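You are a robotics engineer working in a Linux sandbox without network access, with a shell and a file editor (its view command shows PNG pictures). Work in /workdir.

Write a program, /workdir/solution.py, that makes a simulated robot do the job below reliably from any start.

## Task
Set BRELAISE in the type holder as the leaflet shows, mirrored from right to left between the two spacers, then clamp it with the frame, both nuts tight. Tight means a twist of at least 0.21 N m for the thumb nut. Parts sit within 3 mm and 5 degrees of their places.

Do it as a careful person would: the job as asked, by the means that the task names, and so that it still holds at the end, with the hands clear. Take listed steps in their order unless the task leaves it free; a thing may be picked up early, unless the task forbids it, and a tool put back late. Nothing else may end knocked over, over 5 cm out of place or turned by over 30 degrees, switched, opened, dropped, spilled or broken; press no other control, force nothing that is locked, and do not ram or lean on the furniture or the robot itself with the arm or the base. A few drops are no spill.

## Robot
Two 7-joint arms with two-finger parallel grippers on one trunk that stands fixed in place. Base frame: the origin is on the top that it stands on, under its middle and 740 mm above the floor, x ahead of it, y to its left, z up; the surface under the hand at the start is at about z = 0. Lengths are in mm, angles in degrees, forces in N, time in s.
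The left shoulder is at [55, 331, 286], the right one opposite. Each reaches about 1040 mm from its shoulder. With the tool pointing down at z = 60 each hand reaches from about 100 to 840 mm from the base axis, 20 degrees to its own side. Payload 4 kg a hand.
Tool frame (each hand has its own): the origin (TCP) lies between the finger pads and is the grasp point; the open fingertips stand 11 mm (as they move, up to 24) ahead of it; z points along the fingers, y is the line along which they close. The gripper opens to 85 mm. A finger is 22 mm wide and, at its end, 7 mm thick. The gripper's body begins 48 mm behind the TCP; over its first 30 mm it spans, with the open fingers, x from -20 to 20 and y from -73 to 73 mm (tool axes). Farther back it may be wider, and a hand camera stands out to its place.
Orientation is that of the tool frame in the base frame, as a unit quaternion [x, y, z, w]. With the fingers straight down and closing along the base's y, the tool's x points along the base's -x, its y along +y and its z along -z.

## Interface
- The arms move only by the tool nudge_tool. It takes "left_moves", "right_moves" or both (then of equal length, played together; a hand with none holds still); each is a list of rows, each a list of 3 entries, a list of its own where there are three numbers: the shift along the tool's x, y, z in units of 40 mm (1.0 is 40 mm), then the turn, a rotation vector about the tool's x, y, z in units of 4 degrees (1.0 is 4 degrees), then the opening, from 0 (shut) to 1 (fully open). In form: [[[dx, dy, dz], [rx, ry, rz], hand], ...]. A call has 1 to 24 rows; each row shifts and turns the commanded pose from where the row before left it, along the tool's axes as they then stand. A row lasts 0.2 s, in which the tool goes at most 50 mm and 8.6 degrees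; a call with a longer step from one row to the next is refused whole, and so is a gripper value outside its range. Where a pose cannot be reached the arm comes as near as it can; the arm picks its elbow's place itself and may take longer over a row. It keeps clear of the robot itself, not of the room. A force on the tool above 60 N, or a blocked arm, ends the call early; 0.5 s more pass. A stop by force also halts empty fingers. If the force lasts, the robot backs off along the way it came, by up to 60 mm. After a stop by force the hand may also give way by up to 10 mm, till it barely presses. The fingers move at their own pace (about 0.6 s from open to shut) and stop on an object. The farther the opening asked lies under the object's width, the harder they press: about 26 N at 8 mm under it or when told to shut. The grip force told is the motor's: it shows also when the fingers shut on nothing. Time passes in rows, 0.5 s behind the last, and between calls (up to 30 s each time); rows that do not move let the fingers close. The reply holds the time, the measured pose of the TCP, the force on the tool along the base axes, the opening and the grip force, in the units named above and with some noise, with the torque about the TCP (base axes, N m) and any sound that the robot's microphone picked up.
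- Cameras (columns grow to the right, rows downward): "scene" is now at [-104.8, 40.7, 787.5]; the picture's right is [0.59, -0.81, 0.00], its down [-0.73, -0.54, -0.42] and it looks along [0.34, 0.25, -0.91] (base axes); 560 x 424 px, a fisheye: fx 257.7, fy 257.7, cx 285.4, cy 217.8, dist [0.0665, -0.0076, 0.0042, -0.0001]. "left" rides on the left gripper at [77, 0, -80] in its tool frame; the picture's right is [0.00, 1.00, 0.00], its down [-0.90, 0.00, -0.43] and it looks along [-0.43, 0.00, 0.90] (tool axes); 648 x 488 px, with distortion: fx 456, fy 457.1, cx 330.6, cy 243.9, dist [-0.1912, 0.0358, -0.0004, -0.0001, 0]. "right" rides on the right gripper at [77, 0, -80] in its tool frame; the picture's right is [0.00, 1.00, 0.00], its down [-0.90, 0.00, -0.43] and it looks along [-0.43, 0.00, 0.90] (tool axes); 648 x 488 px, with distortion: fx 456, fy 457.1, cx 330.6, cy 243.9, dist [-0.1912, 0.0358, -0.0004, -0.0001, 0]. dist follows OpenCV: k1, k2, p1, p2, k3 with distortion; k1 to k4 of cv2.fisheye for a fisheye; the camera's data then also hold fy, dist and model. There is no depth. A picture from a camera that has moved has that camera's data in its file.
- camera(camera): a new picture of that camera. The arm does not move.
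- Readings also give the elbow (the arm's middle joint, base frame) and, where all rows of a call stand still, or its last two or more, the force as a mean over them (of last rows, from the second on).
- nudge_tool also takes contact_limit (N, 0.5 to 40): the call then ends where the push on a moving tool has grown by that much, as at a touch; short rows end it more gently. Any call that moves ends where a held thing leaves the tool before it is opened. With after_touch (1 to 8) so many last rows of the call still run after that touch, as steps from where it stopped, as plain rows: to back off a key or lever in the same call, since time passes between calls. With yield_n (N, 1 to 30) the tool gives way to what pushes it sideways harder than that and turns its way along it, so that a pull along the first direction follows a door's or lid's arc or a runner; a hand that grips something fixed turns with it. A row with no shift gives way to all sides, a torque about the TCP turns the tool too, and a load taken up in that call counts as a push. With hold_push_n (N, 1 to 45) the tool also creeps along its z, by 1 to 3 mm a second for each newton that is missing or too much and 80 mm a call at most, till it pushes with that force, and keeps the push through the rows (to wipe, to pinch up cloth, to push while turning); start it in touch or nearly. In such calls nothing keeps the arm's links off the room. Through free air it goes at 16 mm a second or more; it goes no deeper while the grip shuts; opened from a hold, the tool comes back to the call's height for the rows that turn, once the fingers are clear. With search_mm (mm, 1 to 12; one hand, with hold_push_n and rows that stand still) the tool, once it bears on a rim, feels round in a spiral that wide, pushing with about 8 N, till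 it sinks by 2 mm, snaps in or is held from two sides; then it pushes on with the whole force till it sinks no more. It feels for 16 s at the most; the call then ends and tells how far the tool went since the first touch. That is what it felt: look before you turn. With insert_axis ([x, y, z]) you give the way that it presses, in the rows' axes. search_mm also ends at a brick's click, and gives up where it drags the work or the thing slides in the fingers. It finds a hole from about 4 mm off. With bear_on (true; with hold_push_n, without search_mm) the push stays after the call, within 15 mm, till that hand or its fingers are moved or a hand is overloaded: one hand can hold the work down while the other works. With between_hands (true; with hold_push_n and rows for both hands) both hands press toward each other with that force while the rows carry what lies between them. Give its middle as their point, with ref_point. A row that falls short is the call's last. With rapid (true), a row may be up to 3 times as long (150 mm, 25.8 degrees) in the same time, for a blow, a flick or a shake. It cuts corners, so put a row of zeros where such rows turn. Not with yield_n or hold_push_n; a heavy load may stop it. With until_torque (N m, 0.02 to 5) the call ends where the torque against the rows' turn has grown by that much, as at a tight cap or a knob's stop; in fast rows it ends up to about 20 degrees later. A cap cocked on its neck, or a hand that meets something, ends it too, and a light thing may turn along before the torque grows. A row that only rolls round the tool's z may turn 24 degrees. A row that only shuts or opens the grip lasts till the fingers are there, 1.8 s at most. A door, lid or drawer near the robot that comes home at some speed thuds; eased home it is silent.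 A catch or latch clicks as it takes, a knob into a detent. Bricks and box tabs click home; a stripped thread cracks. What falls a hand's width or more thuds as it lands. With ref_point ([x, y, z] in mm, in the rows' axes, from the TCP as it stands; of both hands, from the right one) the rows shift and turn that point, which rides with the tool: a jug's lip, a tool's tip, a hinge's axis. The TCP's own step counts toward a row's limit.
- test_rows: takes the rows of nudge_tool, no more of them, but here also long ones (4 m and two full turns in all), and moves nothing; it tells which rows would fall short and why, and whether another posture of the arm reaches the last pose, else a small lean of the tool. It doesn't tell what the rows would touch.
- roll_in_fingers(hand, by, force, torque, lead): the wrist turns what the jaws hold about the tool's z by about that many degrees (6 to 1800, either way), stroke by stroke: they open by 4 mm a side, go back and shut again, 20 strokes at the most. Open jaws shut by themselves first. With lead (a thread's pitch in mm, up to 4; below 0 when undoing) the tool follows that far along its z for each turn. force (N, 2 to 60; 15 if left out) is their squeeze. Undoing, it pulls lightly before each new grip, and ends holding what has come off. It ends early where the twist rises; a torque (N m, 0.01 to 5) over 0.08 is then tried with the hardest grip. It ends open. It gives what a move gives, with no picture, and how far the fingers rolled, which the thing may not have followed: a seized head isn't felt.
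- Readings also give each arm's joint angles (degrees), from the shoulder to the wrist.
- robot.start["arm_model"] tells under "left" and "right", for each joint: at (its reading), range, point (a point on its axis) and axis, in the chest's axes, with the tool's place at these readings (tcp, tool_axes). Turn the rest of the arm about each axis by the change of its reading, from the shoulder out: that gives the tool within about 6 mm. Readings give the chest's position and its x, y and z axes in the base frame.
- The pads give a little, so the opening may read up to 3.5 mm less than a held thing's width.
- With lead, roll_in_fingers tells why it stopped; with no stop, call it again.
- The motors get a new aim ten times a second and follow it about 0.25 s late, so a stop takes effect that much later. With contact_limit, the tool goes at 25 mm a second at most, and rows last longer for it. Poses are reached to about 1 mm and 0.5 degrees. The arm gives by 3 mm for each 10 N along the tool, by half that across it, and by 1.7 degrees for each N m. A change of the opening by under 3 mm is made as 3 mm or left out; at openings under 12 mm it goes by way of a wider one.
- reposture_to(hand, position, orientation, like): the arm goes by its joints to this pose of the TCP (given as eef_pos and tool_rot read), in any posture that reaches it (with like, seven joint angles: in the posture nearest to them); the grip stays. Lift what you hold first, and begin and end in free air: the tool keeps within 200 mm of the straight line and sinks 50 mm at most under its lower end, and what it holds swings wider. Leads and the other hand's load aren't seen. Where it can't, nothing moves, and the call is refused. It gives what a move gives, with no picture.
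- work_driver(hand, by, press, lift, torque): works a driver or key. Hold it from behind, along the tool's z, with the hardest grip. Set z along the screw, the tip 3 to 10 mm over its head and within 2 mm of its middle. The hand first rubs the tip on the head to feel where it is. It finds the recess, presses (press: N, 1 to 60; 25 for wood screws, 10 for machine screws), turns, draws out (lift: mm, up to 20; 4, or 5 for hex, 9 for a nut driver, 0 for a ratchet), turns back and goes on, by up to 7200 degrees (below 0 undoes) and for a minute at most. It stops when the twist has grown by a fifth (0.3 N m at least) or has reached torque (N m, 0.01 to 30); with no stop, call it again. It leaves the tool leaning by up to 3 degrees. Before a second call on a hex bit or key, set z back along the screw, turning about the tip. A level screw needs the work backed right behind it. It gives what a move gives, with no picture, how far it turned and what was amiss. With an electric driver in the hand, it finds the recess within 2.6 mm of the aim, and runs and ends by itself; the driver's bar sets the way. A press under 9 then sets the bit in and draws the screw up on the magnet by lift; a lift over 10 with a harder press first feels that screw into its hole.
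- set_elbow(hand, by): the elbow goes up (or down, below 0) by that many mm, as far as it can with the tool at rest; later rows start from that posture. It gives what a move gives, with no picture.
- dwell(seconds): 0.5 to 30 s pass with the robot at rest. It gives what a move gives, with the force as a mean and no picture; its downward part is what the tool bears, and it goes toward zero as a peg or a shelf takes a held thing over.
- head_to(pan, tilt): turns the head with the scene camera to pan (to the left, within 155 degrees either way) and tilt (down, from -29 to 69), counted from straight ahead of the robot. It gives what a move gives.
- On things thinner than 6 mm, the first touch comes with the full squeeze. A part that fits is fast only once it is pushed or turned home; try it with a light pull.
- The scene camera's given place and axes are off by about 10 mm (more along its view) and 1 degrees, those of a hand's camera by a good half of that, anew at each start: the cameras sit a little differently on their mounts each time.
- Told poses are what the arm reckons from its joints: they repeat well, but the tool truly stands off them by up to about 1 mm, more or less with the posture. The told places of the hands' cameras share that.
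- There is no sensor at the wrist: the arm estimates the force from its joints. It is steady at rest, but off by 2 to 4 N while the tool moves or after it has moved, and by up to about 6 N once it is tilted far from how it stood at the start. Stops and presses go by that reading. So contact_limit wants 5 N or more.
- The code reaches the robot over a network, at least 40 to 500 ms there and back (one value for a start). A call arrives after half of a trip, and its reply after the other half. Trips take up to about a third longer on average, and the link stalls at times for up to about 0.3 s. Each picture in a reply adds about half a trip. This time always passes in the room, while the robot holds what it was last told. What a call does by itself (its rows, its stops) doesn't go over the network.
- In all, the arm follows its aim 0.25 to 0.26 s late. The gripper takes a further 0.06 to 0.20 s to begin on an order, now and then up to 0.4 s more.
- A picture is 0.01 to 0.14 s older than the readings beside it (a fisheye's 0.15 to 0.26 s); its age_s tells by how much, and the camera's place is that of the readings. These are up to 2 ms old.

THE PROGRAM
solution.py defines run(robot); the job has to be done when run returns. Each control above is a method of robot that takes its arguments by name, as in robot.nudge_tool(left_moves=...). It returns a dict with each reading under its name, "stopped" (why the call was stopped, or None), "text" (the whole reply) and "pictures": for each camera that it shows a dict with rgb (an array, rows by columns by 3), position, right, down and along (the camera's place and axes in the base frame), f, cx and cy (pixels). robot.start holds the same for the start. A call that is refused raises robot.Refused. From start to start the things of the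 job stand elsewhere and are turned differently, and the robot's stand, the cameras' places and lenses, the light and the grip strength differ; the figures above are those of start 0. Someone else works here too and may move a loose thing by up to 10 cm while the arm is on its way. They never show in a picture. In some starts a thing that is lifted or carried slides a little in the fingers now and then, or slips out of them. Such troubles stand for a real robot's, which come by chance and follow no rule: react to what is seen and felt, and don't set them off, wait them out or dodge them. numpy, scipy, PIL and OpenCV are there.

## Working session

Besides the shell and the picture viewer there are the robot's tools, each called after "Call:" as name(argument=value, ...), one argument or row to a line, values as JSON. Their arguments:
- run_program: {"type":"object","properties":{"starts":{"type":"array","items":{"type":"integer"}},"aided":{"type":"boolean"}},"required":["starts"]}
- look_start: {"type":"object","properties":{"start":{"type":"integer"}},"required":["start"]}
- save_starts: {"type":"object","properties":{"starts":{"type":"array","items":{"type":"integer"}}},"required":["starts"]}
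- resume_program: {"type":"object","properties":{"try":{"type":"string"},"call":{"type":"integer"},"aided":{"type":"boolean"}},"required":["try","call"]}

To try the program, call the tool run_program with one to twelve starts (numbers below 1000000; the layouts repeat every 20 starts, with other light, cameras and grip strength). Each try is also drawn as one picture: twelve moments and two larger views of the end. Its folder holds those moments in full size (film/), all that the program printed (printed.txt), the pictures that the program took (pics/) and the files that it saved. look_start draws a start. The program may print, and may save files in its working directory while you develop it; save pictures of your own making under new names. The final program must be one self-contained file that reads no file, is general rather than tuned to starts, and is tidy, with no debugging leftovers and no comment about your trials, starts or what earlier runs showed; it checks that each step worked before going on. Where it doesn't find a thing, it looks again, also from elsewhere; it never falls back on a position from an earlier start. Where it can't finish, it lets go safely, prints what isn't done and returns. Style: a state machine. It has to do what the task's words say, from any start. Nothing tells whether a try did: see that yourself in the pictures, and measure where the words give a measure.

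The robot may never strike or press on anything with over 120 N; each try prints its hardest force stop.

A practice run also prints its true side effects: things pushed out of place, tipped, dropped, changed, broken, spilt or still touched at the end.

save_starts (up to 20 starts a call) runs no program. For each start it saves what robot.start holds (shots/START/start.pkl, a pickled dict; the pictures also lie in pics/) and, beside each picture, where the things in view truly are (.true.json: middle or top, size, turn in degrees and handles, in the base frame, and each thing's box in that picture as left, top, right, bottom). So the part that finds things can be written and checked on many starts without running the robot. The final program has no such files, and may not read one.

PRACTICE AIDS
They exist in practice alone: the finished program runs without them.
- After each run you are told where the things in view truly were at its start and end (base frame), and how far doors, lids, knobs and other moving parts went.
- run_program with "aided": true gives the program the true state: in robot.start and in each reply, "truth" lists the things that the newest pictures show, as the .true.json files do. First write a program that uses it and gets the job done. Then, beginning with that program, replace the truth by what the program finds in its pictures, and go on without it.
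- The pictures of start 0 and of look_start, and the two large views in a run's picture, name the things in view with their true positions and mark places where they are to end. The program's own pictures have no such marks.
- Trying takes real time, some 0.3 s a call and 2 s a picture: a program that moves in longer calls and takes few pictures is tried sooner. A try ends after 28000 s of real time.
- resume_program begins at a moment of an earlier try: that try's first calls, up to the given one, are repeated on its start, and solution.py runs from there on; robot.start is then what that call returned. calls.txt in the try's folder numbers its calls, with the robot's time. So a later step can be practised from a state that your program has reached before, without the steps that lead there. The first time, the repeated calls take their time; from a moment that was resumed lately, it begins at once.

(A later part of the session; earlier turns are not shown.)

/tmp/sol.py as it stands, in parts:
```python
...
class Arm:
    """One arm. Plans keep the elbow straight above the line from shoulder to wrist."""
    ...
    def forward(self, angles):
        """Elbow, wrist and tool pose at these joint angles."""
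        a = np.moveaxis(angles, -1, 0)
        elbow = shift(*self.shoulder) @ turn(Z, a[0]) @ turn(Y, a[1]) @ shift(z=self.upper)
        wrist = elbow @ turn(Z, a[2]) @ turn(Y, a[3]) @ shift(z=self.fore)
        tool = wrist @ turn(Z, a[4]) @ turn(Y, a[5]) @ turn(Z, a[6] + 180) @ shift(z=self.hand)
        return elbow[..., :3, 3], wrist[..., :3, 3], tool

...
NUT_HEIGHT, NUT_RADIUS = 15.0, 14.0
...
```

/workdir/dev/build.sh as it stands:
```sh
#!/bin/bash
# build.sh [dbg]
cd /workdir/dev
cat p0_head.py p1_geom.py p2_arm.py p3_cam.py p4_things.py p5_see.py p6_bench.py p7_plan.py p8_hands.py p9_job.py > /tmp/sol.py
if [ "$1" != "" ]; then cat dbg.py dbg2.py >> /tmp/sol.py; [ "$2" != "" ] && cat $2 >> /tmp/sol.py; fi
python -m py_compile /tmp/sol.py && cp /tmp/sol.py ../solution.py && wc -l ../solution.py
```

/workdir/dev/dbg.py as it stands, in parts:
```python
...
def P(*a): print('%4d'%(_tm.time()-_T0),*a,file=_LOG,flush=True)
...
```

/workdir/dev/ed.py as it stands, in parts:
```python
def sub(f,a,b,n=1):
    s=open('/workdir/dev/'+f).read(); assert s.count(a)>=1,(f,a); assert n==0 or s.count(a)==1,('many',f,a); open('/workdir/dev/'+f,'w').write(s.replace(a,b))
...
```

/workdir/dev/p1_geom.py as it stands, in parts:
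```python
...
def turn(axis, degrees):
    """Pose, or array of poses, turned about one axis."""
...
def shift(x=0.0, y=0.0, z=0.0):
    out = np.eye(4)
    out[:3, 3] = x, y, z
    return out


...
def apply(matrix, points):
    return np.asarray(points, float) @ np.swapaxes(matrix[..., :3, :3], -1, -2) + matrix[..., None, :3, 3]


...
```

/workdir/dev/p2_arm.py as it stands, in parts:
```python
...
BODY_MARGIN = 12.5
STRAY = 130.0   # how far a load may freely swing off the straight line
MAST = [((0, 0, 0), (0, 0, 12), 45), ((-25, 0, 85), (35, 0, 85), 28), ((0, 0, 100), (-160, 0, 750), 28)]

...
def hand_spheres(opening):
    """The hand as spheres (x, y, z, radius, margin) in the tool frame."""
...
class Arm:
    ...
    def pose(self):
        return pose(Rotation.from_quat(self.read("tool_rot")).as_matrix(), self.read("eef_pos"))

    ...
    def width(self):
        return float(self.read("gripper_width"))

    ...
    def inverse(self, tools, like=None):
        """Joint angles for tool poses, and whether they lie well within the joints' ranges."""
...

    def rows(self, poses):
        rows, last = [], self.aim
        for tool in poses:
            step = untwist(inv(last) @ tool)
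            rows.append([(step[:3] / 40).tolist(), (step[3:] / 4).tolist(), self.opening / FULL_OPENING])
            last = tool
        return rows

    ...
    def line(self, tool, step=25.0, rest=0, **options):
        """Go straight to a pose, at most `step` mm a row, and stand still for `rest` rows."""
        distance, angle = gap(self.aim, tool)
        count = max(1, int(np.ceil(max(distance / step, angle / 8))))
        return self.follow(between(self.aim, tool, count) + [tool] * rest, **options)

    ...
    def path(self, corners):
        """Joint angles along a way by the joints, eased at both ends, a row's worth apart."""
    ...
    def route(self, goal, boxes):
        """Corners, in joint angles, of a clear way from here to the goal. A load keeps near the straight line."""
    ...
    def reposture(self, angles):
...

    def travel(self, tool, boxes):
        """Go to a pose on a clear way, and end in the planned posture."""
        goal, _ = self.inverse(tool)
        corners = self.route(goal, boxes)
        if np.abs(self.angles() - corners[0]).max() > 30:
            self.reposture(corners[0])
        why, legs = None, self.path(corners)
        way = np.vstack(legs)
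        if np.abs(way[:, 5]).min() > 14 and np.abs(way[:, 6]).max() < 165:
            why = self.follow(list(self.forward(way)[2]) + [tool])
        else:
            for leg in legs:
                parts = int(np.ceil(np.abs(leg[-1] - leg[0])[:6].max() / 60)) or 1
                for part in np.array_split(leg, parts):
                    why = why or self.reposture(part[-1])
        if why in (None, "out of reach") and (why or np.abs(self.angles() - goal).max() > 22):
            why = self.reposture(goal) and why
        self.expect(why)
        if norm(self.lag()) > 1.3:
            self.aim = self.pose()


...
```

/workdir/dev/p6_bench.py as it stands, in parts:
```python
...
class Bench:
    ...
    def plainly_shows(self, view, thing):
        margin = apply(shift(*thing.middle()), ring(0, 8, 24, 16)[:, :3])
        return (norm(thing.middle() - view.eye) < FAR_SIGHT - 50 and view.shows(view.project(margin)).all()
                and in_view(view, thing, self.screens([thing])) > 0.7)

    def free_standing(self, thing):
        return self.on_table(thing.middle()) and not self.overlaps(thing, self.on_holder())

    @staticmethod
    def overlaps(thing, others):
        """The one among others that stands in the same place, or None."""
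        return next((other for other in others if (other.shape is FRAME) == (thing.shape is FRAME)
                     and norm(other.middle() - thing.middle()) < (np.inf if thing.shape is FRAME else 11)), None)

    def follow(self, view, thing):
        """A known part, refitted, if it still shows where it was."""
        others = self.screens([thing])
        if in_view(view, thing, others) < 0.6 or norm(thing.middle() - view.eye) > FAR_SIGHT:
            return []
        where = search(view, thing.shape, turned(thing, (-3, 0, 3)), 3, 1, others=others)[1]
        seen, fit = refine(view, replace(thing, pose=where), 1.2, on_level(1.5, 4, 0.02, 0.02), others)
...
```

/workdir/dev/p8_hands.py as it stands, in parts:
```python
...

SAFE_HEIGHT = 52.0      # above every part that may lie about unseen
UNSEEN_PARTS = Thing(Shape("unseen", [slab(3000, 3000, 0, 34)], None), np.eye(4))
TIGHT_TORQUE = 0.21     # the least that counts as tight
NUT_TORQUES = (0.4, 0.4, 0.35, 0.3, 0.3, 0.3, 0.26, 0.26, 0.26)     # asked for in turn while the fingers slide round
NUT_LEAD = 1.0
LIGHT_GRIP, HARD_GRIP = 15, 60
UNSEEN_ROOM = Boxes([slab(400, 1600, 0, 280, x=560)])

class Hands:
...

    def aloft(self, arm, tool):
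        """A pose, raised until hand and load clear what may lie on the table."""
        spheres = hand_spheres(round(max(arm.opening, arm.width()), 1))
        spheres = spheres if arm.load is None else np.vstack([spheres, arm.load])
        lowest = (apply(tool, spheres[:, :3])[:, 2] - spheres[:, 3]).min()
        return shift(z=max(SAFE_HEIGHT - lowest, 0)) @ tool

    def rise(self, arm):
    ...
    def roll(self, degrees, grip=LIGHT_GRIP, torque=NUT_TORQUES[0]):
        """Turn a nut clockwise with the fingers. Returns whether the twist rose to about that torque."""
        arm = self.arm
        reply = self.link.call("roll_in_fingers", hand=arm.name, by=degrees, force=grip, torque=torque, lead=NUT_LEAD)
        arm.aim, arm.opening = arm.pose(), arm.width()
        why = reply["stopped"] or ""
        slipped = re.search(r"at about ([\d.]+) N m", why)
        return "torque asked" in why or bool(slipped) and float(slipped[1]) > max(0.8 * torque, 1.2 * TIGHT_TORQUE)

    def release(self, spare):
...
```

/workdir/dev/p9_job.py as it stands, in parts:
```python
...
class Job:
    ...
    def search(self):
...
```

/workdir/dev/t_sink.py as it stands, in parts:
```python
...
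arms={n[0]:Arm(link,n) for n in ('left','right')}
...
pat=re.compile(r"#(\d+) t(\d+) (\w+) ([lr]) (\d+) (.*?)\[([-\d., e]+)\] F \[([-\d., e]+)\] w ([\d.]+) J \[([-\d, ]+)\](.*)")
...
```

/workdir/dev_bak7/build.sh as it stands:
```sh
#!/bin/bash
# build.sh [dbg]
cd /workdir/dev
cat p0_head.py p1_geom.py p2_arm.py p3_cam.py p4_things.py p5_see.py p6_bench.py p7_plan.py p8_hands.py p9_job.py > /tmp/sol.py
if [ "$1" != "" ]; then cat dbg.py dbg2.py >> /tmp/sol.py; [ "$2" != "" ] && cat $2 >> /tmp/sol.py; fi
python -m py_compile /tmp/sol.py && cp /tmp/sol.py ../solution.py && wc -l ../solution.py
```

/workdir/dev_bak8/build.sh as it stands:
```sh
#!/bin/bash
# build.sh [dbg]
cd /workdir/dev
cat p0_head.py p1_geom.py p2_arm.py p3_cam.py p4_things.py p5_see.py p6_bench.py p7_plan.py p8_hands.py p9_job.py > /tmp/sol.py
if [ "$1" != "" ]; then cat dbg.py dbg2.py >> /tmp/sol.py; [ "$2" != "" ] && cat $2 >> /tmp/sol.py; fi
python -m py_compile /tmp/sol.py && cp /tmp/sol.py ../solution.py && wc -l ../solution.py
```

```bash
cd /workdir; show(){ grep -E "^ *[0-9]+ #" runs/$1/log.txt | awk -v a=$2 -v b=$3 '{n=substr($2,2)+0} n>=a&&n<=b' | sed -E 's/^ *[0-9]+ //; s/F \[[^]]*\] //' | cut -c1-330; echo; }; show 022_start62 482 490; show 026_start117 380 388; show 026_start117 364 370; show 021_start45 489 494
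```

```text
#482 t1640 nudge l 5 {'contact_limit': 10} [185.5, -75.9, 61.4] w 42.5 J [72, 35, 0, 109, 0, 35, -74]  
#483 t1710 roll l 0 {'by': 1440, 'force': 15, 'torque': 0.4, 'lead': 1.0} [187.6, -76.1, 63.3] w 41.1 J [36, 99, -116, 107, 91, 117, 175]  ['fingers rolled: 651.0', 'strokes: 6']
#484 t1712 nudge l 3  [187.6, -76.1, 63.3] w 44.0 J [36, 99, -116, 107, 91, 117, 175]  
#485 t1714 nudge l 4  [187.0, -76.9, 118.8] w 44.0 J [35, 90, -115, 104, 83, 114, 175]  
#486 t1723 reposture l 0  [187.6, -76.1, 118.4] w 44.0 J [77, 29, 6, 106, 174, -44, 69]  
#487 t1727 reposture l 0  [176.5, -271.0, 186.6] w 44.0 J [73, 29, 2, 105, 118, -16, 18]  
#488 t1731 reposture l 0  [307.2, -221.1, 181.0] w 44.0 J [71, 29, -1, 106, 57, 16, -31]  
#489 t1735 reposture l 0  [185.0, -76.8, 116.8] w 44.0 J [71, 29, 0, 106, 0, 44, -74]  
#490 camera left

#380 t1433 nudge r 5 {'contact_limit': 10} [370.5, -182.2, 62.3] w 41.6 J [26, 29, 1, 124, -1, 26, 70]  
#381 t1494 roll r 0 {'by': 1440, 'force': 60, 'torque': 0.3, 'lead': 1.0} [371.9, -183.8, 65.9] w 41.6 J [76, 72, 97, 126, -71, 84, -175]  ['fingers rolled: 540.0', 'strokes: 8']
#382 t1496 nudge r 3  [371.9, -183.8, 65.9] w 44.9 J [76, 72, 97, 126, -71, 84, -175]  
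#383 t1497 nudge r 4  [370.8, -182.8, 121.1] w 44.9 J [76, 72, 108, 123, -65, 94, -175]  
#384 t1508 reposture r 0  [371.3, -183.1, 120.9] w 44.4 J [18, 21, -8, 121, -174, -37, -77]  
#385 t1512 reposture r 0  [537.4, -165.9, 169.9] w 44.9 J [25, 21, 0, 121, -119, -12, -24]  
#386 t1515 reposture r 0  [479.6, -63.0, 163.7] w 44.4 J [25, 21, 0, 121, -58, 14, 27]  
#387 t1519 reposture r 0  [370.9, -182.8, 117.1] w 44.4 J [25, 21, 0, 121, 0, 37, 69]  
#388 camera right

#364 t1369 roll r 0 {'by': 1440, 'force': 60, 'torque': 0.35, 'lead': 1.0} [370.9, -183.3, 64.3] w 42.1 J [72, 50, 74, 125, -61, 57, -175]  ['fingers rolled: 660.0', 'strokes: 7']
#365 t1370 nudge r 3  [370.9, -183.3, 64.2] w 45.3 J [72, 50, 74, 125, -61, 57, -175]  
#366 t1372 nudge r 4  [370.4, -183.3, 119.7] w 45.3 J [78, 53, 91, 122, -57, 72, -175]  
#367 t1379 reposture r 0  [371.0, -183.3, 119.3] w 45.3 J [16, 21, -10, 121, -173, -37, -66]  
#368 t1383 reposture r 0  [541.7, -162.4, 170.2] w 45.3 J [27, 21, 2, 121, -116, -10, -15]  
#369 t1387 reposture r 0  [476.6, -63.1, 162.5] w 45.3 J [26, 21, 1, 121, -56, 14, 30]  
#370 t1391 reposture r 0  [369.8, -182.8, 117.3] w 45.3 J [24, 21, 0, 121, 0, 36, 69]  

#489 t1576 roll l 0 {'by': 1440, 'force': 15, 'torque': 0.4, 'lead': 1.0} [224.4, -291.5, 62.3] w 42.0 J [58, 65, -45, 56, 42, 72, 175]  ['fingers rolled: 612.0', 'strokes: 7']
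#490 t1577 nudge l 3  [224.4, -291.5, 62.2] w 44.8 J [58, 65, -45, 56, 42, 72, 175]  
#491 t1579 nudge l 4  [225.0, -291.0, 117.1] w 44.8 J [57, 63, -51, 52, 45, 79, 175]  
#492 t1596 reposture l 0  [224.6, -291.3, 117.2] w 44.8 J [75, 54, 1, 54, -2, 71, -161]  
#493 t1600 nudge l 16  [224.0, -289.2, 117.5] w 41.6 J [68, 56, -17, 54, 15, 71, -80]  
#494 camera left
```

```bash
cd /workdir/dev; cat >> t_sink.py <<'E'
print('--- roll turns')
import collections
R=[]
for f in sorted(glob.glob('../runs/02[2-6]_*/log.txt')):
    last={}
    for l in open(f):
        m=pat.search(l)
        if not m: continue
        n,t,c,h=m[1],int(m[2]),m[3],m[4]; arm=arms[h]
        J=np.array(eval('['+m[10]+']'))*arm.sign
        if c=='roll':
            T0,T1=arm.forward(np.array([last[h],J]))[2]
            d=(inv(T0)@T1); a=np.degrees(np.arctan2(d[1,0],d[0,0])); a=(a+90)%360-90
            R.append((last[h][6],J[6],a,abs(J[2]),int(re.search(r"'by': (\d+)",m[6])[1])))
        last[h]=J
R=np.array(R); print(len(R))
for lo in range(-150,20,10):
    s=R[(R[:,0]>=lo)&(R[:,0]<lo+10)&(R[:,4]>500)]
    if len(s): print(lo,len(s),'J7end max',s[:,1].max(),'turn min/max %.0f %.0f'%(s[:,2].min(),s[:,2].max()),'J3 max',s[:,3].max(),'n at limit',(s[:,1]>172).sum())
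E
python t_sink.py | sed -n '/--- roll/,$p'
```

```text
--- roll turns
685
-120 8 J7end max 17.0 turn min/max -21 140 J3 max 23.0 n at limit 0
-110 55 J7end max 164.0 turn min/max -62 171 J3 max 54.0 n at limit 0
-100 21 J7end max 164.0 turn min/max -62 228 J3 max 67.0 n at limit 0
-90 76 J7end max 162.0 turn min/max -82 269 J3 max 64.0 n at limit 0
-80 245 J7end max 175.0 turn min/max -86 269 J3 max 116.0 n at limit 1
-70 147 J7end max 175.0 turn min/max -84 269 J3 max 97.0 n at limit 4
-60 17 J7end max 175.0 turn min/max -81 267 J3 max 57.0 n at limit 1
-50 7 J7end max 159.0 turn min/max 13 219 J3 max 22.0 n at limit 0
```

```bash
cd /workdir; cp -r dev dev_bak9; cd dev; cat ed.py; python - <<'E'
from ed import sub
sub('p2_arm.py','''STRAY = 130.0   # how far a load may freely swing off the straight line
''','''SAFE_HEIGHT = 52.0      # above every part that may lie about unseen
STRAY = 130.0           # how far a load may freely swing off the straight line
''')
sub('p2_arm.py','''    def rows(self, poses):
''','''    def lowest(self, tools):
        """The height of the lowest point of hand and load at these poses."""
        spheres = hand_spheres(round(max(self.opening, self.width()), 1))
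        spheres = spheres if self.load is None else np.vstack([spheres, self.load])
        return (apply(tools, spheres[:, :3])[..., 2] - spheres[:, 3]).min()

    def rows(self, poses):
''')
sub('p2_arm.py','''    def travel(self, tool, boxes):
        """Go to a pose on a clear way, and end in the planned posture."""
        goal, _ = self.inverse(tool)
        corners = self.route(goal, boxes)
        if np.abs(self.angles() - corners[0]).max() > 30:
            self.reposture(corners[0])
        why, legs = None, self.path(corners)
''','''    def settle(self, angles):
        """Take up a planned posture; higher up, where the hand would dip too low meanwhile."""
        short = SAFE_HEIGHT - self.lowest(self.forward(np.linspace(self.angles(), angles, 30))[2])
        if short > 5:
            lift = shift(z=min(short + 10, 70))
            self.line(lift @ self.aim, step=14)
            higher, fits = self.inverse(lift @ self.forward(angles)[2], angles)
            angles = higher if fits else angles
        return self.reposture(angles)

    def travel(self, tool, boxes):
        """Go on a clear way to a pose, or to straight above it, and end in the planned posture."""
        here, goal = self.inverse(self.aim, self.angles())[0], self.inverse(tool)[0]
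        if np.abs(self.angles() - here).max() > 30:
            self.settle(here)
        why, legs = None, self.path(self.route(goal, boxes))
''')
sub('p2_arm.py','why = self.reposture(goal) and why','why = self.settle(goal) and why')
sub('p8_hands.py','''SAFE_HEIGHT = 52.0      # above every part that may lie about unseen
''','')
sub('p8_hands.py','''NUT_LEAD = 1.0
''','''NUT_LEAD = 1.0
UNWOUND = 70            # the last joint is turned back to this angle after it has rolled a nut
''')
sub('p8_hands.py','''    def aloft(self, arm, tool):
        """A pose, raised until hand and load clear what may lie on the table."""
        spheres = hand_spheres(round(max(arm.opening, arm.width()), 1))
        spheres = spheres if arm.load is None else np.vstack([spheres, arm.load])
        lowest = (apply(tool, spheres[:, :3])[:, 2] - spheres[:, 3]).min()
        return shift(z=max(SAFE_HEIGHT - lowest, 0)) @ tool
''','''    @staticmethod
    def aloft(arm, tool):
        """A pose, raised until hand and load clear what may lie on the table."""
        return shift(z=max(SAFE_HEIGHT - arm.lowest(tool), 0)) @ tool
''')
sub('p8_hands.py','''        arm.aim, arm.opening = arm.pose(), arm.width()
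        why = reply["stopped"] or ""
''','''        arm.aim, arm.opening = arm.pose(), arm.width()
        if arm.angles()[6] > UNWOUND + 20 and arm.opening > 2 * NUT_RADIUS + 8:
            arm.line(arm.aim @ turn(Z, UNWOUND - arm.angles()[6]))
        why = reply["stopped"] or ""
''')
E
grep -n "def between" -A12 p1_geom.py; grep -n "aloft" p*.py dbg*.py; cat dbg2.py | head -40 | cut -c1-220; ./build.sh dbg
```

```text
def sub(f,a,b,n=1):
    s=open('/workdir/dev/'+f).read(); assert s.count(a)>=1,(f,a); assert n==0 or s.count(a)==1,('many',f,a); open('/workdir/dev/'+f,'w').write(s.replace(a,b))
def cut(f,a,b,new=''):
    """replace from the start of a up to (not including) b"""
    s=open('/workdir/dev/'+f).read(); i=s.index(a); j=s.index(b,i+1) if b else len(s); open('/workdir/dev/'+f,'w').write(s[:i]+new+s[j:])
68:def between(a, b, count):
69-    """Evenly spaced poses on the straight way from a (left out) to b."""
70-    step = untwist(inv(a) @ b)
71-    return [a @ twist(step * k / count) for k in range(1, count + 1)]
72-
73-
74-def to_segment(points, a, b):
75-    along = np.clip(((points - a) * (b - a)).sum(-1) / np.maximum(((b - a) ** 2).sum(-1), 1e-9), 0, 1)
76-    return norm(points - a - along[..., None] * (b - a), axis=-1)
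77-
78-
79-DOWN = turn(Y, 180)
80-
p8_hands.py:37:    def aloft(arm, tool):
p8_hands.py:43:        tool = self.aloft(arm, arm.aim)
p8_hands.py:53:            arm.travel(self.aloft(arm, tool), self.bench.boxes(extra=[UNSEEN_PARTS]))

_JOB=[None]
_init=Job.__init__
def _i(self,robot):
    _init(self,robot); _JOB[0]=self
Job.__init__=_i
def _snap():
    j=_JOB[0]; b=j.bench
    th=lambda t:(t.shape.name,t.shape.width,t.pose,t.doubt,t.guessed)
    return dict(cams={a.name:(a.camera.told,a.camera.mount,a.camera.calibrated,a.camera.white) for a in j.hands.arms},
        held=j.hands.held and th(j.hands.held),
        bench=b and dict(table=b.table,large=[th(t) for t in b.large.values()],loose=[th(t) for t in b.loose],mounted=[th(t) for t in b.mounted],proved=b.row_proved,rough={k.name:v for k,v in b.rough.items()}))
_EXTRA=_snap
def _wrap(name):
    f=getattr(Job,name)
    def g(self):
        P('==',name.upper(),'step',self.step,'@%d'%_N[0]); _save(self,name)
        try: r=f(self)
        except Exception as e:
            P('!!',type(e).__name__,e)
            if not isinstance(e,Trouble):
                import traceback; P(traceback.format_exc())
            raise
        if r is State.APPROACH:
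            m=self.move; P('   move',m.arm.name,m.part.shape.name,m.part.middle(),'yaw %.0f'%yaw_of(m.part.pose),'mounts',m.mounts,'tilt %.0f open %.0f cost %.0f'%(tilt_of(m.tool()),m.opening,m.cost))
        return r
    setattr(Job,name,g)
for _s in State:
    if hasattr(Job,_s.name.lower()): _wrap(_s.name.lower())
_obs=Hands.observe
def _o(self,*a,**k):
    h0=self.held; H0=self.bench.holder.pose; v=_obs(self,*a,**k)
    d=untwist(inv(H0)@self.bench.holder.pose)
    P('   holder',self.bench.holder.pose[:2,3],'%.2f'%yaw_of(self.bench.holder.pose),'d',d[[0,1,5]],'LOST'*bool(self.bench.holder.doubt),'loose',''.join((t.shape.name[0] if t.upright() else '('+t.shape.name[0]+')')+'?'*t
      *(('held d',untwist(inv(shift(*apply(h0.pose,[h0.shape.middle])[0]))@self.held.pose@inv(h0.pose)@shift(*apply(h0.pose,[h0.shape.middle])[0]))) if h0 and self.held else ()))
    return v
Hands.observe=_o
_miss=Hands.miss
def _m(self,w):
    r=_miss(self,w); P('   miss',r,'aim-pose',self.arm.aim[:3,3]-self.arm.pose()[:3,3]); return r
2978 ../solution.py
```

```bash
cd /workdir/dev; cat >> dbg2.py <<'E'
_settle=Arm.settle
def _st(self,angles):
    s=SAFE_HEIGHT-self.lowest(self.forward(np.linspace(self.angles(),angles,30))[2])
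    if s>5: P('   SETTLE short %.0f'%s,self.angles().astype(int),angles.astype(int))
    return _settle(self,angles)
Arm.settle=_st
E
./build.sh dbg
```

```text
2984 ../solution.py
```

Call:
run_program(
  starts=[301,302,303,304,305,306,309,311,312,315,316,317],
)

```text
start 301: the program ran to its end; ended at 1375 s after 438 calls; force stops 0; side effects: none; picture: runs/030_start301/film.png
truly, at the start (base frame, mm): type holder middle [264.0, -186.0, 22.0], turned -85.0 degrees; letter b block middle [181.0, 16.0, 12.0], turned -177.0 degrees; letter r block middle [306.0, 11.0, 16.0], turned -117.0 degrees; letter e block middle [351.0, 62.0, 16.0], turned -90.0 degrees; letter l block middle [306.0, 107.0, 16.0], turned 22.0 degrees; letter a block middle [357.0, 126.0, 16.0], turned 89.0 degrees; letter i block middle [290.0, 154.0, 16.0], turned -90.0 degrees; letter s block middle [216.0, 164.0, 16.0], turned 150.0 degrees; letter e block middle [351.0, 16.0, 16.0], turned -90.0 degrees; blank spacer middle [229.0, 62.0, 14.0], turned -90.0 degrees; blank spacer middle [229.0, 16.0, 14.0], turned -90.0 degrees; clamp frame middle [242.0, -467.0, 19.0], turned -90.0 degrees; thumb nut middle [313.0, -397.0, 12.0], turned -90.0 degrees; thumb nut middle [313.0, -477.0, 12.0], turned -90.0 degrees; foil type leaflet middle [505.0, -465.0, 133.0], turned -87.0 degrees; letter p block middle [290.0, 62.0, 16.0], turned -90.0 degrees
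truly, at the end (base frame, mm): type holder middle [264.0, -186.0, 22.0], turned -85.0 degrees; letter b block middle [231.0, -249.0, 28.0], turned -85.0 degrees; letter r block middle [229.0, -231.0, 28.0], turned -85.0 degrees; letter e block middle [220.0, -130.0, 28.0], turned -85.0 degrees; letter l block middle [226.0, -197.0, 28.0], turned -85.0 degrees; letter a block middle [224.0, -178.0, 28.0], turned -85.0 degrees; letter i block middle [224.0, -162.0, 28.0], turned 95.0 degrees; letter s block middle [222.0, -147.0, 28.0], turned 95.0 degrees; letter e block middle [227.0, -213.0, 28.0], turned -85.0 degrees; blank spacer middle [232.0, -265.0, 26.0], turned -85.0 degrees; clamp frame middle [226.0, -189.0, 29.0], turned 95.0 degrees; thumb nut middle [216.0, -83.0, 39.0], turned 111.0 degrees; thumb nut middle [235.0, -295.0, 39.0], turned 21.0 degrees; type clamp tray middle [270.0, -467.0, 8.0], turned -90.0 degrees
GRASP: the fingers missed the letter E

start 302: the program ran to its end; ended at 1453 s after 456 calls; force stops 0; side effects: none; picture: runs/030_start302/film.png
truly, at the start (base frame, mm): type holder middle [229.0, -182.0, 22.0], turned -88.0 degrees; letter b block middle [185.0, -29.0, 12.0], turned 92.0 degrees; letter r block middle [228.0, 11.0, 16.0], turned -79.0 degrees; letter e block middle [301.0, 62.0, 16.0], turned -90.0 degrees; letter l block middle [240.0, 108.0, 16.0], turned -90.0 degrees; letter a block middle [301.0, 154.0, 16.0], turned -90.0 degrees; letter i block middle [280.0, 104.0, 16.0], turned -27.0 degrees; letter s block middle [194.0, 159.0, 16.0], turned 83.0 degrees; letter e block middle [301.0, 16.0, 16.0], turned -90.0 degrees; blank spacer middle [179.0, 62.0, 14.0], turned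 -90.0 degrees; blank spacer middle [179.0, 16.0, 14.0], turned -90.0 degrees; clamp frame middle [192.0, -467.0, 19.0], turned -90.0 degrees; thumb nut middle [265.0, -388.0, 12.0], turned -177.0 degrees; thumb nut middle [263.0, -477.0, 12.0], turned -90.0 degrees; foil type leaflet middle [469.0, -520.0, 133.0], turned -94.0 degrees; type clamp tray middle [220.0, -467.0, 8.0], turned -90.0 degrees
truly, at the end (base frame, mm): type holder middle [229.0, -182.0, 22.0], turned -88.0 degrees; letter b block middle [192.0, -244.0, 28.0], turned -88.0 degrees; letter r block middle [192.0, -225.0, 28.0], turned -88.0 degrees; letter l block middle [191.0, -191.0, 28.0], turned -88.0 degrees; letter a block middle [190.0, -172.0, 28.0], turned -88.0 degrees; letter i block middle [189.0, -156.0, 28.0], turned -88.0 degrees; letter s block middle [189.0, -141.0, 28.0], turned 92.0 degrees; letter e block middle [191.0, -207.0, 28.0], turned -88.0 degrees; blank spacer middle [193.0, -260.0, 26.0], turned -88.0 degrees; blank spacer middle [188.0, -108.0, 26.0], turned -88.0 degrees; clamp frame middle [191.0, -183.0, 29.0], turned 92.0 degrees; thumb nut middle [187.0, -77.0, 39.0], turned 3.0 degrees; thumb nut middle [194.0, -289.0, 39.0], turned 31.0 degrees; type clamp tray middle [220.0, -467.0, 8.0], turned -90.0 degrees; foil type leaflet middle [469.0, -520.0, 133.0], turned -94.0 degrees

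start 303: the program ran to its end; ended at 1470 s after 440 calls; force stops 0; side effects: none; picture: runs/030_start303/film.png
truly, at the start (base frame, mm): type holder middle [234.0, 25.0, 22.0], turned -90.0 degrees; letter b block middle [288.0, 314.0, 16.0], turned -89.0 degrees; letter r block middle [229.0, 221.0, 16.0], turned -89.0 degrees; letter e block middle [267.0, 174.0, 12.0], turned 81.0 degrees; letter l block middle [227.0, 313.0, 16.0], turned -89.0 degrees; letter a block middle [287.0, 360.0, 16.0], turned -89.0 degrees; letter i block middle [226.0, 359.0, 16.0], turned -89.0 degrees; letter s block middle [165.0, 357.0, 16.0], turned -89.0 degrees; letter e block middle [290.0, 222.0, 16.0], turned -89.0 degrees; blank spacer middle [167.0, 265.0, 14.0], turned -89.0 degrees; blank spacer middle [168.0, 219.0, 14.0], turned -89.0 degrees; clamp frame middle [192.0, -267.0, 19.0], turned -90.0 degrees; thumb nut middle [263.0, -197.0, 12.0], turned -90.0 degrees; thumb nut middle [263.0, -277.0, 12.0], turned -90.0 degrees; face cloth middle [246.0, 516.0, 18.0], its own corners [[344.0, 604.0, 16.0], [155.0, 605.0, 7.0], [146.0, 453.0, 7.0], [344.0, 426.0, 11.0]], 39% lying open; face cloth tray middle [245.0, 515.0, 20.0], turned -90.0 degrees
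truly, at the end (base frame, mm): type holder middle [234.0, 25.0, 22.0], turned -90.0 degrees; letter r block middle [195.0, -17.0, 28.0], turned -90.0 degrees; letter e block middle [195.0, 84.0, 28.0], turned -90.0 degrees; letter a block middle [195.0, 36.0, 28.0], turned -90.0 degrees; letter s block middle [195.0, 67.0, 28.0], turned -90.0 degrees; letter e block middle [195.0, 1.0, 28.0], turned -90.0 degrees; clamp frame middle [194.0, 25.0, 29.0], turned -90.0 degrees; thumb nut middle [195.0, 131.0, 39.0], turned -139.0 degrees; thumb nut middle [195.0, -81.0, 39.0], turned 11.0 degrees; face cloth middle [246.0, 516.0, 18.0], its own corners [[344.0, 604.0, 16.0], [155.0, 605.0, 7.0], [146.0, 453.0, 7.0], [344.0, 426.0, 11.0]], 39% lying open; face cloth tray middle [245.0, 515.0, 20.0], turned -90.0 degrees
SET_DOWN: the left hand was stopped: stopped in row 16 (left hand): the held thing left the tool; the commanded pose is now the measured one

start 304: the program ran to its end; ended at 2284 s after 532 calls; force stops 0; side effects: none; picture: runs/030_start304/film.png
truly, at the start (base frame, mm): type holder middle [221.0, -134.0, 22.0], turned -96.0 degrees; letter b block middle [301.0, 158.0, 16.0], turned -90.0 degrees; letter r block middle [240.0, 66.0, 16.0], turned -90.0 degrees; letter e block middle [301.0, 112.0, 16.0], turned -90.0 degrees; letter l block middle [117.0, 245.0, 8.0], turned -36.0 degrees; letter a block middle [293.0, 204.0, 16.0], turned -135.0 degrees; letter i block middle [240.0, 204.0, 16.0], turned -90.0 degrees; letter s block middle [179.0, 204.0, 16.0], turned -90.0 degrees; letter e block middle [301.0, 66.0, 16.0], turned -90.0 degrees; blank spacer middle [192.0, 114.0, 14.0], turned 25.0 degrees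; blank spacer middle [179.0, 66.0, 14.0], turned -90.0 degrees; clamp frame middle [192.0, -417.0, 19.0], turned -90.0 degrees; thumb nut middle [263.0, -347.0, 12.0], turned -90.0 degrees; thumb nut middle [263.0, -427.0, 12.0], turned -90.0 degrees; letter p block middle [240.0, 112.0, 16.0], turned -90.0 degrees; brass type tray middle [240.0, 135.0, 6.0], turned -90.0 degrees
truly, at the end (base frame, mm): type holder middle [221.0, -134.0, 22.0], turned -96.0 degrees; letter b block middle [176.0, -190.0, 28.0], turned -96.0 degrees; letter r block middle [178.0, -172.0, 28.0], turned -96.0 degrees; letter e block middle [189.0, -71.0, 28.0], turned -96.0 degrees; letter l block middle [182.0, -137.0, 28.0], turned -96.0 degrees; letter a block middle [184.0, -119.0, 28.0], turned -96.0 degrees; letter i block middle [186.0, -103.0, 28.0], turned -96.0 degrees; letter s block middle [187.0, -88.0, 28.0], turned -96.0 degrees; letter e block middle [180.0, -154.0, 28.0], turned -96.0 degrees; blank spacer middle [174.0, -206.0, 26.0], turned -96.0 degrees; clamp frame middle [182.0, -130.0, 29.0], turned 84.0 degrees; thumb nut middle [194.0, -24.0, 39.0], turned 24.0 degrees; thumb nut middle [171.0, -235.0, 39.0], turned 51.0 degrees; type clamp tray middle [220.0, -417.0, 8.0], turned -90.0 degrees; foil type leaflet middle [456.0, -514.0, 133.0], turned -88.0 degrees

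start 305: the program ran to its end; ended at 2130 s after 505 calls; force stops 0; side effects: none; picture: runs/030_start305/film.png
truly, at the start (base frame, mm): type holder middle [267.0, -186.0, 22.0], turned -93.0 degrees; letter b block middle [343.0, 111.0, 16.0], turned -88.0 degrees; letter r block middle [284.0, 18.0, 16.0], turned -88.0 degrees; letter e block middle [344.0, 65.0, 16.0], turned -88.0 degrees; letter l block middle [282.0, 121.0, 16.0], turned -166.0 degrees; letter a block middle [341.0, 157.0, 16.0], turned -88.0 degrees; letter i block middle [280.0, 156.0, 16.0], turned -88.0 degrees; letter s block middle [219.0, 154.0, 16.0], turned -88.0 degrees; letter e block middle [345.0, 19.0, 16.0], turned -88.0 degrees; blank spacer middle [222.0, 62.0, 14.0], turned -88.0 degrees; clamp frame middle [242.0, -467.0, 19.0], turned -90.0 degrees; thumb nut middle [313.0, -397.0, 12.0], turned -90.0 degrees; thumb nut middle [313.0, -477.0, 12.0], turned -90.0 degrees; foil type leaflet middle [506.0, -529.0, 133.0], turned -100.0 degrees; type clamp tray middle [270.0, -467.0, 8.0], turned -90.0 degrees; letter p block middle [283.0, 64.0, 16.0], turned -88.0 degrees
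truly, at the end (base frame, mm): type holder middle [268.0, -186.0, 22.0], turned -93.0 degrees; letter b block middle [226.0, -245.0, 28.0], turned -93.0 degrees; letter r block middle [227.0, -226.0, 28.0], turned -93.0 degrees; letter e block middle [228.0, -209.0, 28.0], turned -93.0 degrees; letter l block middle [229.0, -192.0, 28.0], turned -93.0 degrees; letter a block middle [229.0, -174.0, 28.0], turned -93.0 degrees; letter i block middle [230.0, -157.0, 28.0], turned 87.0 degrees; letter s block middle [231.0, -142.0, 28.0], turned -93.0 degrees; letter e block middle [232.0, -125.0, 28.0], turned -93.0 degrees; blank spacer middle [225.0, -261.0, 26.0], turned -93.0 degrees; clamp frame middle [228.0, -185.0, 29.0], turned 87.0 degrees; thumb nut middle [234.0, -78.0, 40.0], turned 90.0 degrees; thumb nut middle [223.0, -290.0, 39.0], turned 12.0 degrees; type clamp tray middle [270.0, -467.0, 8.0], turned -90.0 degrees

start 306: the program ran to its end; ended at 2275 s after 561 calls; force stops 0; side effects: none; picture: runs/030_start306/film.png
truly, at the start (base frame, mm): type holder middle [248.0, -190.0, 22.0], turned -90.0 degrees; letter b block middle [301.0, 108.0, 16.0], turned -90.0 degrees; letter r block middle [283.0, 52.0, 16.0], turned 88.0 degrees; letter e block middle [128.0, -17.0, 12.0], turned 104.0 degrees; letter l block middle [212.0, 195.0, 12.0], turned 95.0 degrees; letter a block middle [301.0, 154.0, 16.0], turned -90.0 degrees; letter i block middle [130.0, 107.0, 12.0], turned -92.0 degrees; letter s block middle [179.0, 154.0, 16.0], turned -90.0 degrees; letter e block middle [255.0, 9.0, 16.0], turned -14.0 degrees; blank spacer middle [179.0, 62.0, 14.0], turned -90.0 degrees; blank spacer middle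 [179.0, 16.0, 14.0], turned -90.0 degrees; clamp frame middle [192.0, -467.0, 19.0], turned -90.0 degrees; thumb nut middle [263.0, -397.0, 12.0], turned -90.0 degrees; thumb nut middle [263.0, -477.0, 12.0], turned -90.0 degrees; foil type leaflet middle [505.0, -427.0, 133.0], turned -98.0 degrees; type clamp tray middle [220.0, -467.0, 8.0], turned -90.0 degrees
truly, at the end (base frame, mm): type holder middle [248.0, -190.0, 22.0], turned -90.0 degrees; letter b block middle [209.0, -251.0, 28.0], turned -90.0 degrees; letter r block middle [209.0, -232.0, 28.0], turned -90.0 degrees; letter e block middle [209.0, -131.0, 28.0], turned -90.0 degrees; letter l block middle [209.0, -198.0, 28.0], turned -90.0 degrees; letter a block middle [210.0, -179.0, 28.0], turned -90.0 degrees; letter i block middle [209.0, -163.0, 28.0], turned 90.0 degrees; letter s block middle [209.0, -148.0, 28.0], turned -90.0 degrees; letter e block middle [209.0, -214.0, 28.0], turned -90.0 degrees; blank spacer middle [209.0, -267.0, 26.0], turned -90.0 degrees; blank spacer middle [210.0, -115.0, 26.0], turned -90.0 degrees; clamp frame middle [209.0, -190.0, 29.0], turned -91.0 degrees; thumb nut middle [210.0, -84.0, 40.0], turned 53.0 degrees; thumb nut middle [208.0, -296.0, 39.0], turned 30.0 degrees; type clamp tray middle [220.0, -467.0, 8.0], turned -90.0 degrees

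start 309: the program ran to its end; ended at 1945 s after 491 calls; force stops 0; side effects: none; picture: runs/030_start309/film.png
truly, at the start (base frame, mm): type holder middle [270.0, -137.0, 22.0], turned -87.0 degrees; letter b block middle [333.0, 158.0, 16.0], turned 159.0 degrees; letter r block middle [281.0, 72.0, 16.0], turned -88.0 degrees; letter e block middle [275.0, 205.0, 16.0], turned 86.0 degrees; letter l block middle [278.0, 164.0, 16.0], turned -88.0 degrees; letter a block middle [338.0, 212.0, 16.0], turned -88.0 degrees; letter i block middle [309.0, 25.0, 12.0], turned 94.0 degrees; letter s block middle [216.0, 208.0, 16.0], turned -88.0 degrees; letter e block middle [342.0, 74.0, 16.0], turned -88.0 degrees; blank spacer middle [219.0, 116.0, 14.0], turned -88.0 degrees; blank spacer middle [220.0, 70.0, 14.0], turned -88.0 degrees; clamp frame middle [242.0, -417.0, 19.0], turned -90.0 degrees; thumb nut middle [318.0, -302.0, 12.0], turned -159.0 degrees; thumb nut middle [313.0, -427.0, 12.0], turned -90.0 degrees; foil type leaflet middle [469.0, -390.0, 133.0], turned -90.0 degrees; letter p block middle [280.0, 118.0, 16.0], turned -88.0 degrees
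truly, at the end (base frame, mm): type holder middle [270.0, -137.0, 22.0], turned -87.0 degrees; letter b block middle [234.0, -200.0, 28.0], turned -87.0 degrees; letter r block middle [234.0, -181.0, 28.0], turned -87.0 degrees; letter e block middle [228.0, -80.0, 28.0], turned -87.0 degrees; letter l block middle [231.0, -147.0, 28.0], turned -87.0 degrees; letter a block middle [231.0, -129.0, 28.0], turned -87.0 degrees; letter i block middle [230.0, -112.0, 28.0], turned -87.0 degrees; letter s block middle [229.0, -97.0, 28.0], turned -87.0 degrees; letter e block middle [232.0, -163.0, 28.0], turned -87.0 degrees; blank spacer middle [236.0, -216.0, 26.0], turned -87.0 degrees; clamp frame middle [231.0, -139.0, 29.0], turned 93.0 degrees; thumb nut middle [225.0, -33.0, 39.0], turned -56.0 degrees; thumb nut middle [237.0, -245.0, 39.0], turned 16.0 degrees; type clamp tray middle [270.0, -417.0, 8.0], turned -90.0 degrees
GRASP: the left hand was stopped: stopped in row 4 (left hand): the held thing left the tool; the commanded pose is now the measured one

start 311: the program ran to its end; ended at 1267 s after 401 calls; force stops 0; side effects: none; picture: runs/030_start311/film.png
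truly, at the start (base frame, mm): type holder middle [237.0, 25.0, 22.0], turned -94.0 degrees; letter b block middle [283.0, 317.0, 16.0], turned -84.0 degrees; letter r block middle [233.0, 219.0, 16.0], turned -84.0 degrees; letter e block middle [288.0, 271.0, 16.0], turned -84.0 degrees; letter l block middle [222.0, 310.0, 16.0], turned -84.0 degrees; letter a block middle [263.0, 367.0, 16.0], turned -166.0 degrees; letter i block middle [217.0, 356.0, 16.0], turned -84.0 degrees; letter s block middle [156.0, 349.0, 16.0], turned -84.0 degrees; letter e block middle [293.0, 226.0, 16.0], turned -84.0 degrees; blank spacer middle [167.0, 258.0, 14.0], turned -84.0 degrees; blank spacer middle [172.0, 212.0, 14.0], turned -84.0 degrees; clamp frame middle [192.0, -267.0, 19.0], turned -90.0 degrees; thumb nut middle [256.0, -160.0, 12.0], turned -161.0 degrees; thumb nut middle [263.0, -277.0, 12.0], turned -90.0 degrees; face cloth middle [246.0, 516.0, 18.0], its own corners [[344.0, 604.0, 16.0], [155.0, 605.0, 7.0], [146.0, 453.0, 7.0], [344.0, 426.0, 11.0]], 39% lying open; face cloth tray middle [245.0, 515.0, 20.0], turned -90.0 degrees
truly, at the end (base frame, mm): type holder middle [237.0, 25.0, 22.0], turned -94.0 degrees; letter b block middle [194.0, -33.0, 28.0], turned -94.0 degrees; letter r block middle [195.0, -15.0, 28.0], turned -94.0 degrees; letter e block middle [203.0, 87.0, 28.0], turned -94.0 degrees; letter a block middle [200.0, 38.0, 28.0], turned -94.0 degrees; letter s block middle [202.0, 69.0, 28.0], turned -94.0 degrees; blank spacer middle [193.0, -49.0, 26.0], turned -94.0 degrees; clamp frame middle [199.0, 27.0, 29.0], turned -94.0 degrees; thumb nut middle [206.0, 133.0, 40.0], turned 6.0 degrees; thumb nut middle [190.0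, -78.0, 39.0], turned 8.0 degrees; face cloth middle [246.0, 516.0, 18.0], its own corners [[344.0, 604.0, 16.0], [155.0, 605.0, 7.0], [146.0, 453.0, 7.0], [344.0, 426.0, 11.0]], 39% lying open; face cloth tray middle [245.0, 515.0, 20.0], turned -90.0 degrees

start 312: the program ran to its end; ended at 1963 s after 528 calls; force stops 0; side effects: none; picture: runs/030_start312/film.png
truly, at the start (base frame, mm): type holder middle [223.0, 126.0, 22.0], turned 98.0 degrees; letter b block middle [300.0, 406.0, 16.0], turned -94.0 degrees; letter r block middle [233.0, 318.0, 16.0], turned -94.0 degrees; letter e block middle [297.0, 361.0, 16.0], turned -94.0 degrees; letter l block middle [239.0, 410.0, 16.0], turned -94.0 degrees; letter a block middle [302.0, 452.0, 16.0], turned -94.0 degrees; letter i block middle [241.0, 456.0, 16.0], turned -94.0 degrees; letter e block middle [294.0, 315.0, 16.0], turned -94.0 degrees; blank spacer middle [175.0, 368.0, 14.0], turned -94.0 degrees; blank spacer middle [172.0, 322.0, 14.0], turned -94.0 degrees; clamp frame middle [192.0, -167.0, 19.0], turned -90.0 degrees; thumb nut middle [263.0, -97.0, 12.0], turned -90.0 degrees; thumb nut middle [263.0, -177.0, 12.0], turned -90.0 degrees; foil type leaflet middle [507.0, -195.0, 133.0], turned -104.0 degrees; face cloth middle [246.0, 616.0, 18.0], its own corners [[344.0, 704.0, 16.0], [155.0, 705.0, 7.0], [146.0, 553.0, 7.0], [344.0, 526.0, 11.0]], 39% lying open; face cloth tray middle [245.0, 615.0, 20.0], turned -90.0 degrees
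truly, at the end (base frame, mm): type holder middle [223.0, 127.0, 22.0], turned 98.0 degrees; letter b block middle [253.0, 192.0, 28.0], turned 98.0 degrees; letter r block middle [256.0, 174.0, 28.0], turned 98.0 degrees; letter e block middle [270.0, 73.0, 28.0], turned 98.0 degrees; letter l block middle [261.0, 140.0, 28.0], turned 98.0 degrees; letter a block middle [263.0, 122.0, 28.0], turned 98.0 degrees; letter i block middle [266.0, 105.0, 28.0], turned 98.0 degrees; letter s block middle [268.0, 91.0, 28.0], turned -82.0 degrees; letter e block middle [258.0, 156.0, 28.0], turned 98.0 degrees; blank spacer middle [272.0, 58.0, 26.0], turned -82.0 degrees; blank spacer middle [251.0, 208.0, 26.0], turned -82.0 degrees; clamp frame middle [262.0, 133.0, 29.0], turned -82.0 degrees; thumb nut middle [277.0, 27.0, 39.0], turned -39.0 degrees; thumb nut middle [247.0, 237.0, 39.0], turned 67.0 degrees; face cloth middle [246.0, 616.0, 18.0], its own corners [[344.0, 704.0, 16.0], [155.0, 705.0, 7.0], [146.0, 553.0, 7.0], [344.0, 526.0, 11.0]], 39% lying open; face cloth tray middle [245.0, 615.0, 20.0], turned -90.0 degrees

start 315: the program ran to its end; ended at 1681 s after 441 calls; force stops 0; side effects: none; picture: runs/030_start315/film.png
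truly, at the start (base frame, mm): type holder middle [281.0, -36.0, 22.0], turned -91.0 degrees; letter b block middle [351.0, 258.0, 16.0], turned -90.0 degrees; letter r block middle [290.0, 166.0, 16.0], turned -90.0 degrees; letter e block middle [351.0, 212.0, 16.0], turned -90.0 degrees; letter l block middle [346.0, 297.0, 16.0], turned -69.0 degrees; letter a block middle [182.0, 329.0, 12.0], turned -170.0 degrees; letter i block middle [290.0, 304.0, 16.0], turned -90.0 degrees; letter s block middle [229.0, 304.0, 16.0], turned -90.0 degrees; letter e block middle [351.0, 166.0, 16.0], turned -90.0 degrees; blank spacer middle [229.0, 212.0, 14.0], turned -90.0 degrees; blank spacer middle [229.0, 166.0, 14.0], turned -90.0 degrees; clamp frame middle [242.0, -317.0, 19.0], turned -90.0 degrees; thumb nut middle [302.0, -212.0, 12.0], turned -176.0 degrees; thumb nut middle [313.0, -327.0, 12.0], turned -90.0 degrees; foil type leaflet middle [543.0, -296.0, 133.0], turned -90.0 degrees; letter p block middle [290.0, 212.0, 16.0], turned -90.0 degrees
truly, at the end (base frame, mm): type holder middle [280.0, -36.0, 22.0], turned -91.0 degrees; letter b block middle [241.0, -96.0, 28.0], turned -91.0 degrees; letter r block middle [241.0, -78.0, 28.0], turned -91.0 degrees; letter e block middle [241.0, -60.0, 28.0], turned -91.0 degrees; letter l block middle [242.0, -43.0, 28.0], turned -91.0 degrees; letter a block middle [242.0, -25.0, 28.0], turned -91.0 degrees; letter i block middle [242.0, -8.0, 28.0], turned -91.0 degrees; letter s block middle [242.0, 7.0, 28.0], turned -91.0 degrees; letter e block middle [243.0, 24.0, 28.0], turned -91.0 degrees; blank spacer middle [241.0, -112.0, 26.0], turned -91.0 degrees; clamp frame middle [242.0, -35.0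, 29.0], turned -91.0 degrees; thumb nut middle [243.0, 71.0, 39.0], turned -56.0 degrees; thumb nut middle [240.0, -141.0, 39.0], turned 138.0 degrees; face cloth middle [296.0, 466.0, 18.0], its own corners [[394.0, 554.0, 16.0], [205.0, 555.0, 7.0], [196.0, 403.0, 7.0], [394.0, 376.0, 11.0]], 39% lying open; face cloth tray middle [295.0, 465.0, 20.0], turned -90.0 degrees

start 316: the program ran to its end; ended at 1629 s after 478 calls; force stops 0; side effects: none; picture: runs/030_start316/film.png
truly, at the start (base frame, mm): type holder middle [279.0, -184.0, 22.0], turned -89.0 degrees; letter b block middle [315.0, 105.0, 16.0], turned 120.0 degrees; letter r block middle [304.0, 18.0, 16.0], turned -78.0 degrees; letter e block middle [354.0, 75.0, 16.0], turned -78.0 degrees; letter l block middle [182.0, 187.0, 12.0], turned 145.0 degrees; letter a block middle [183.0, -16.0, 12.0], turned 164.0 degrees; letter i block middle [276.0, 152.0, 16.0], turned -78.0 degrees; letter s block middle [216.0, 140.0, 16.0], turned -78.0 degrees; letter e block middle [364.0, 30.0, 16.0], turned -78.0 degrees; blank spacer middle [235.0, 50.0, 14.0], turned -78.0 degrees; blank spacer middle [250.0, -9.0, 14.0], turned 121.0 degrees; clamp frame middle [242.0, -467.0, 19.0], turned -90.0 degrees; thumb nut middle [319.0, -403.0, 12.0], turned 131.0 degrees; thumb nut middle [313.0, -477.0, 12.0], turned -90.0 degrees; foil type leaflet middle [515.0, -481.0, 133.0], turned -95.0 degrees; type clamp tray middle [270.0, -467.0, 8.0], turned -90.0 degrees
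truly, at the end (base frame, mm): type holder middle [279.0, -184.0, 22.0], turned -89.0 degrees; letter b block middle [241.0, -245.0, 28.0], turned -89.0 degrees; letter r block middle [241.0, -226.0, 28.0], turned -89.0 degrees; letter l block middle [241.0, -192.0, 28.0], turned -89.0 degrees; letter a block middle [240.0, -174.0, 28.0], turned -89.0 degrees; letter i block middle [240.0, -157.0, 28.0], turned -89.0 degrees; letter s block middle [240.0, -142.0, 28.0], turned -89.0 degrees; letter e block middle [241.0, -209.0, 28.0], turned -89.0 degrees; blank spacer middle [241.0, -261.0, 26.0], turned 91.0 degrees; clamp frame middle [241.0, -185.0, 29.0], turned -89.0 degrees; thumb nut middle [239.0, -78.0, 39.0], turned -134.0 degrees; thumb nut middle [242.0, -290.0, 39.0], turned 72.0 degrees; type clamp tray middle [270.0, -467.0, 8.0], turned -90.0 degrees
GRASP: the left hand was stopped: stopped in row 5 (left hand): the held thing left the tool; the commanded pose is now the measured one
SET_DOWN: the right hand was stopped: stopped in row 21 (right hand): the held thing left the tool; the commanded pose is now the measured one

start 317: the program ran to its end; ended at 1720 s after 471 calls; force stops 0; side effects: none; picture: runs/030_start317/film.png
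truly, at the start (base frame, mm): type holder middle [261.0, -152.0, 22.0], turned 5.0 degrees; letter b block middle [351.0, 158.0, 16.0], turned -90.0 degrees; letter r block middle [290.0, 66.0, 16.0], turned -90.0 degrees; letter e block middle [181.0, 152.0, 12.0], turned -7.0 degrees; letter l block middle [271.0, 168.0, 16.0], turned 157.0 degrees; letter a block middle [351.0, 204.0, 16.0], turned -90.0 degrees; letter i block middle [290.0, 204.0, 16.0], turned -90.0 degrees; letter s block middle [229.0, 204.0, 16.0], turned -90.0 degrees; letter e block middle [351.0, 66.0, 16.0], turned -90.0 degrees; blank spacer middle [229.0, 112.0, 14.0], turned -90.0 degrees; blank spacer middle [229.0, 66.0, 14.0], turned -90.0 degrees; clamp frame middle [243.0, -406.0, 19.0], turned -85.0 degrees; thumb nut middle [308.0, -330.0, 12.0], turned -85.0 degrees; thumb nut middle [314.0, -410.0, 12.0], turned -85.0 degrees; foil type leaflet middle [493.0, -506.0, 133.0], turned -90.0 degrees; letter p block middle [290.0, 112.0, 16.0], turned -90.0 degrees
truly, at the end (base frame, mm): type holder middle [261.0, -152.0, 22.0], turned 5.0 degrees; letter b block middle [325.0, -186.0, 28.0], turned 5.0 degrees; letter r block middle [306.0, -188.0, 28.0], turned 5.0 degrees; letter e block middle [205.0, -196.0, 28.0], turned 5.0 degrees; letter l block middle [272.0, -191.0, 28.0], turned 5.0 degrees; letter a block middle [254.0, -192.0, 28.0], turned 5.0 degrees; letter i block middle [237.0, -194.0, 28.0], turned -175.0 degrees; letter s block middle [222.0, -195.0, 28.0], turned -175.0 degrees; letter e block middle [288.0, -189.0, 28.0], turned 5.0 degrees; blank spacer middle [341.0, -185.0, 26.0], turned -175.0 degrees; blank spacer middle [190.0, -198.0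, 26.0], turned -175.0 degrees; clamp frame middle [265.0, -191.0, 29.0], turned 5.0 degrees; thumb nut middle [159.0, -200.0, 40.0], turned 137.0 degrees; thumb nut middle [370.0, -182.0, 39.0], turned 20.0 degrees; type clamp tray middle [271.0, -403.0, 8.0], turned -85.0 degrees
GRASP: the left hand was stopped: stopped in row 5 (left hand): the held thing left the tool; the commanded pose is now the measured one
```

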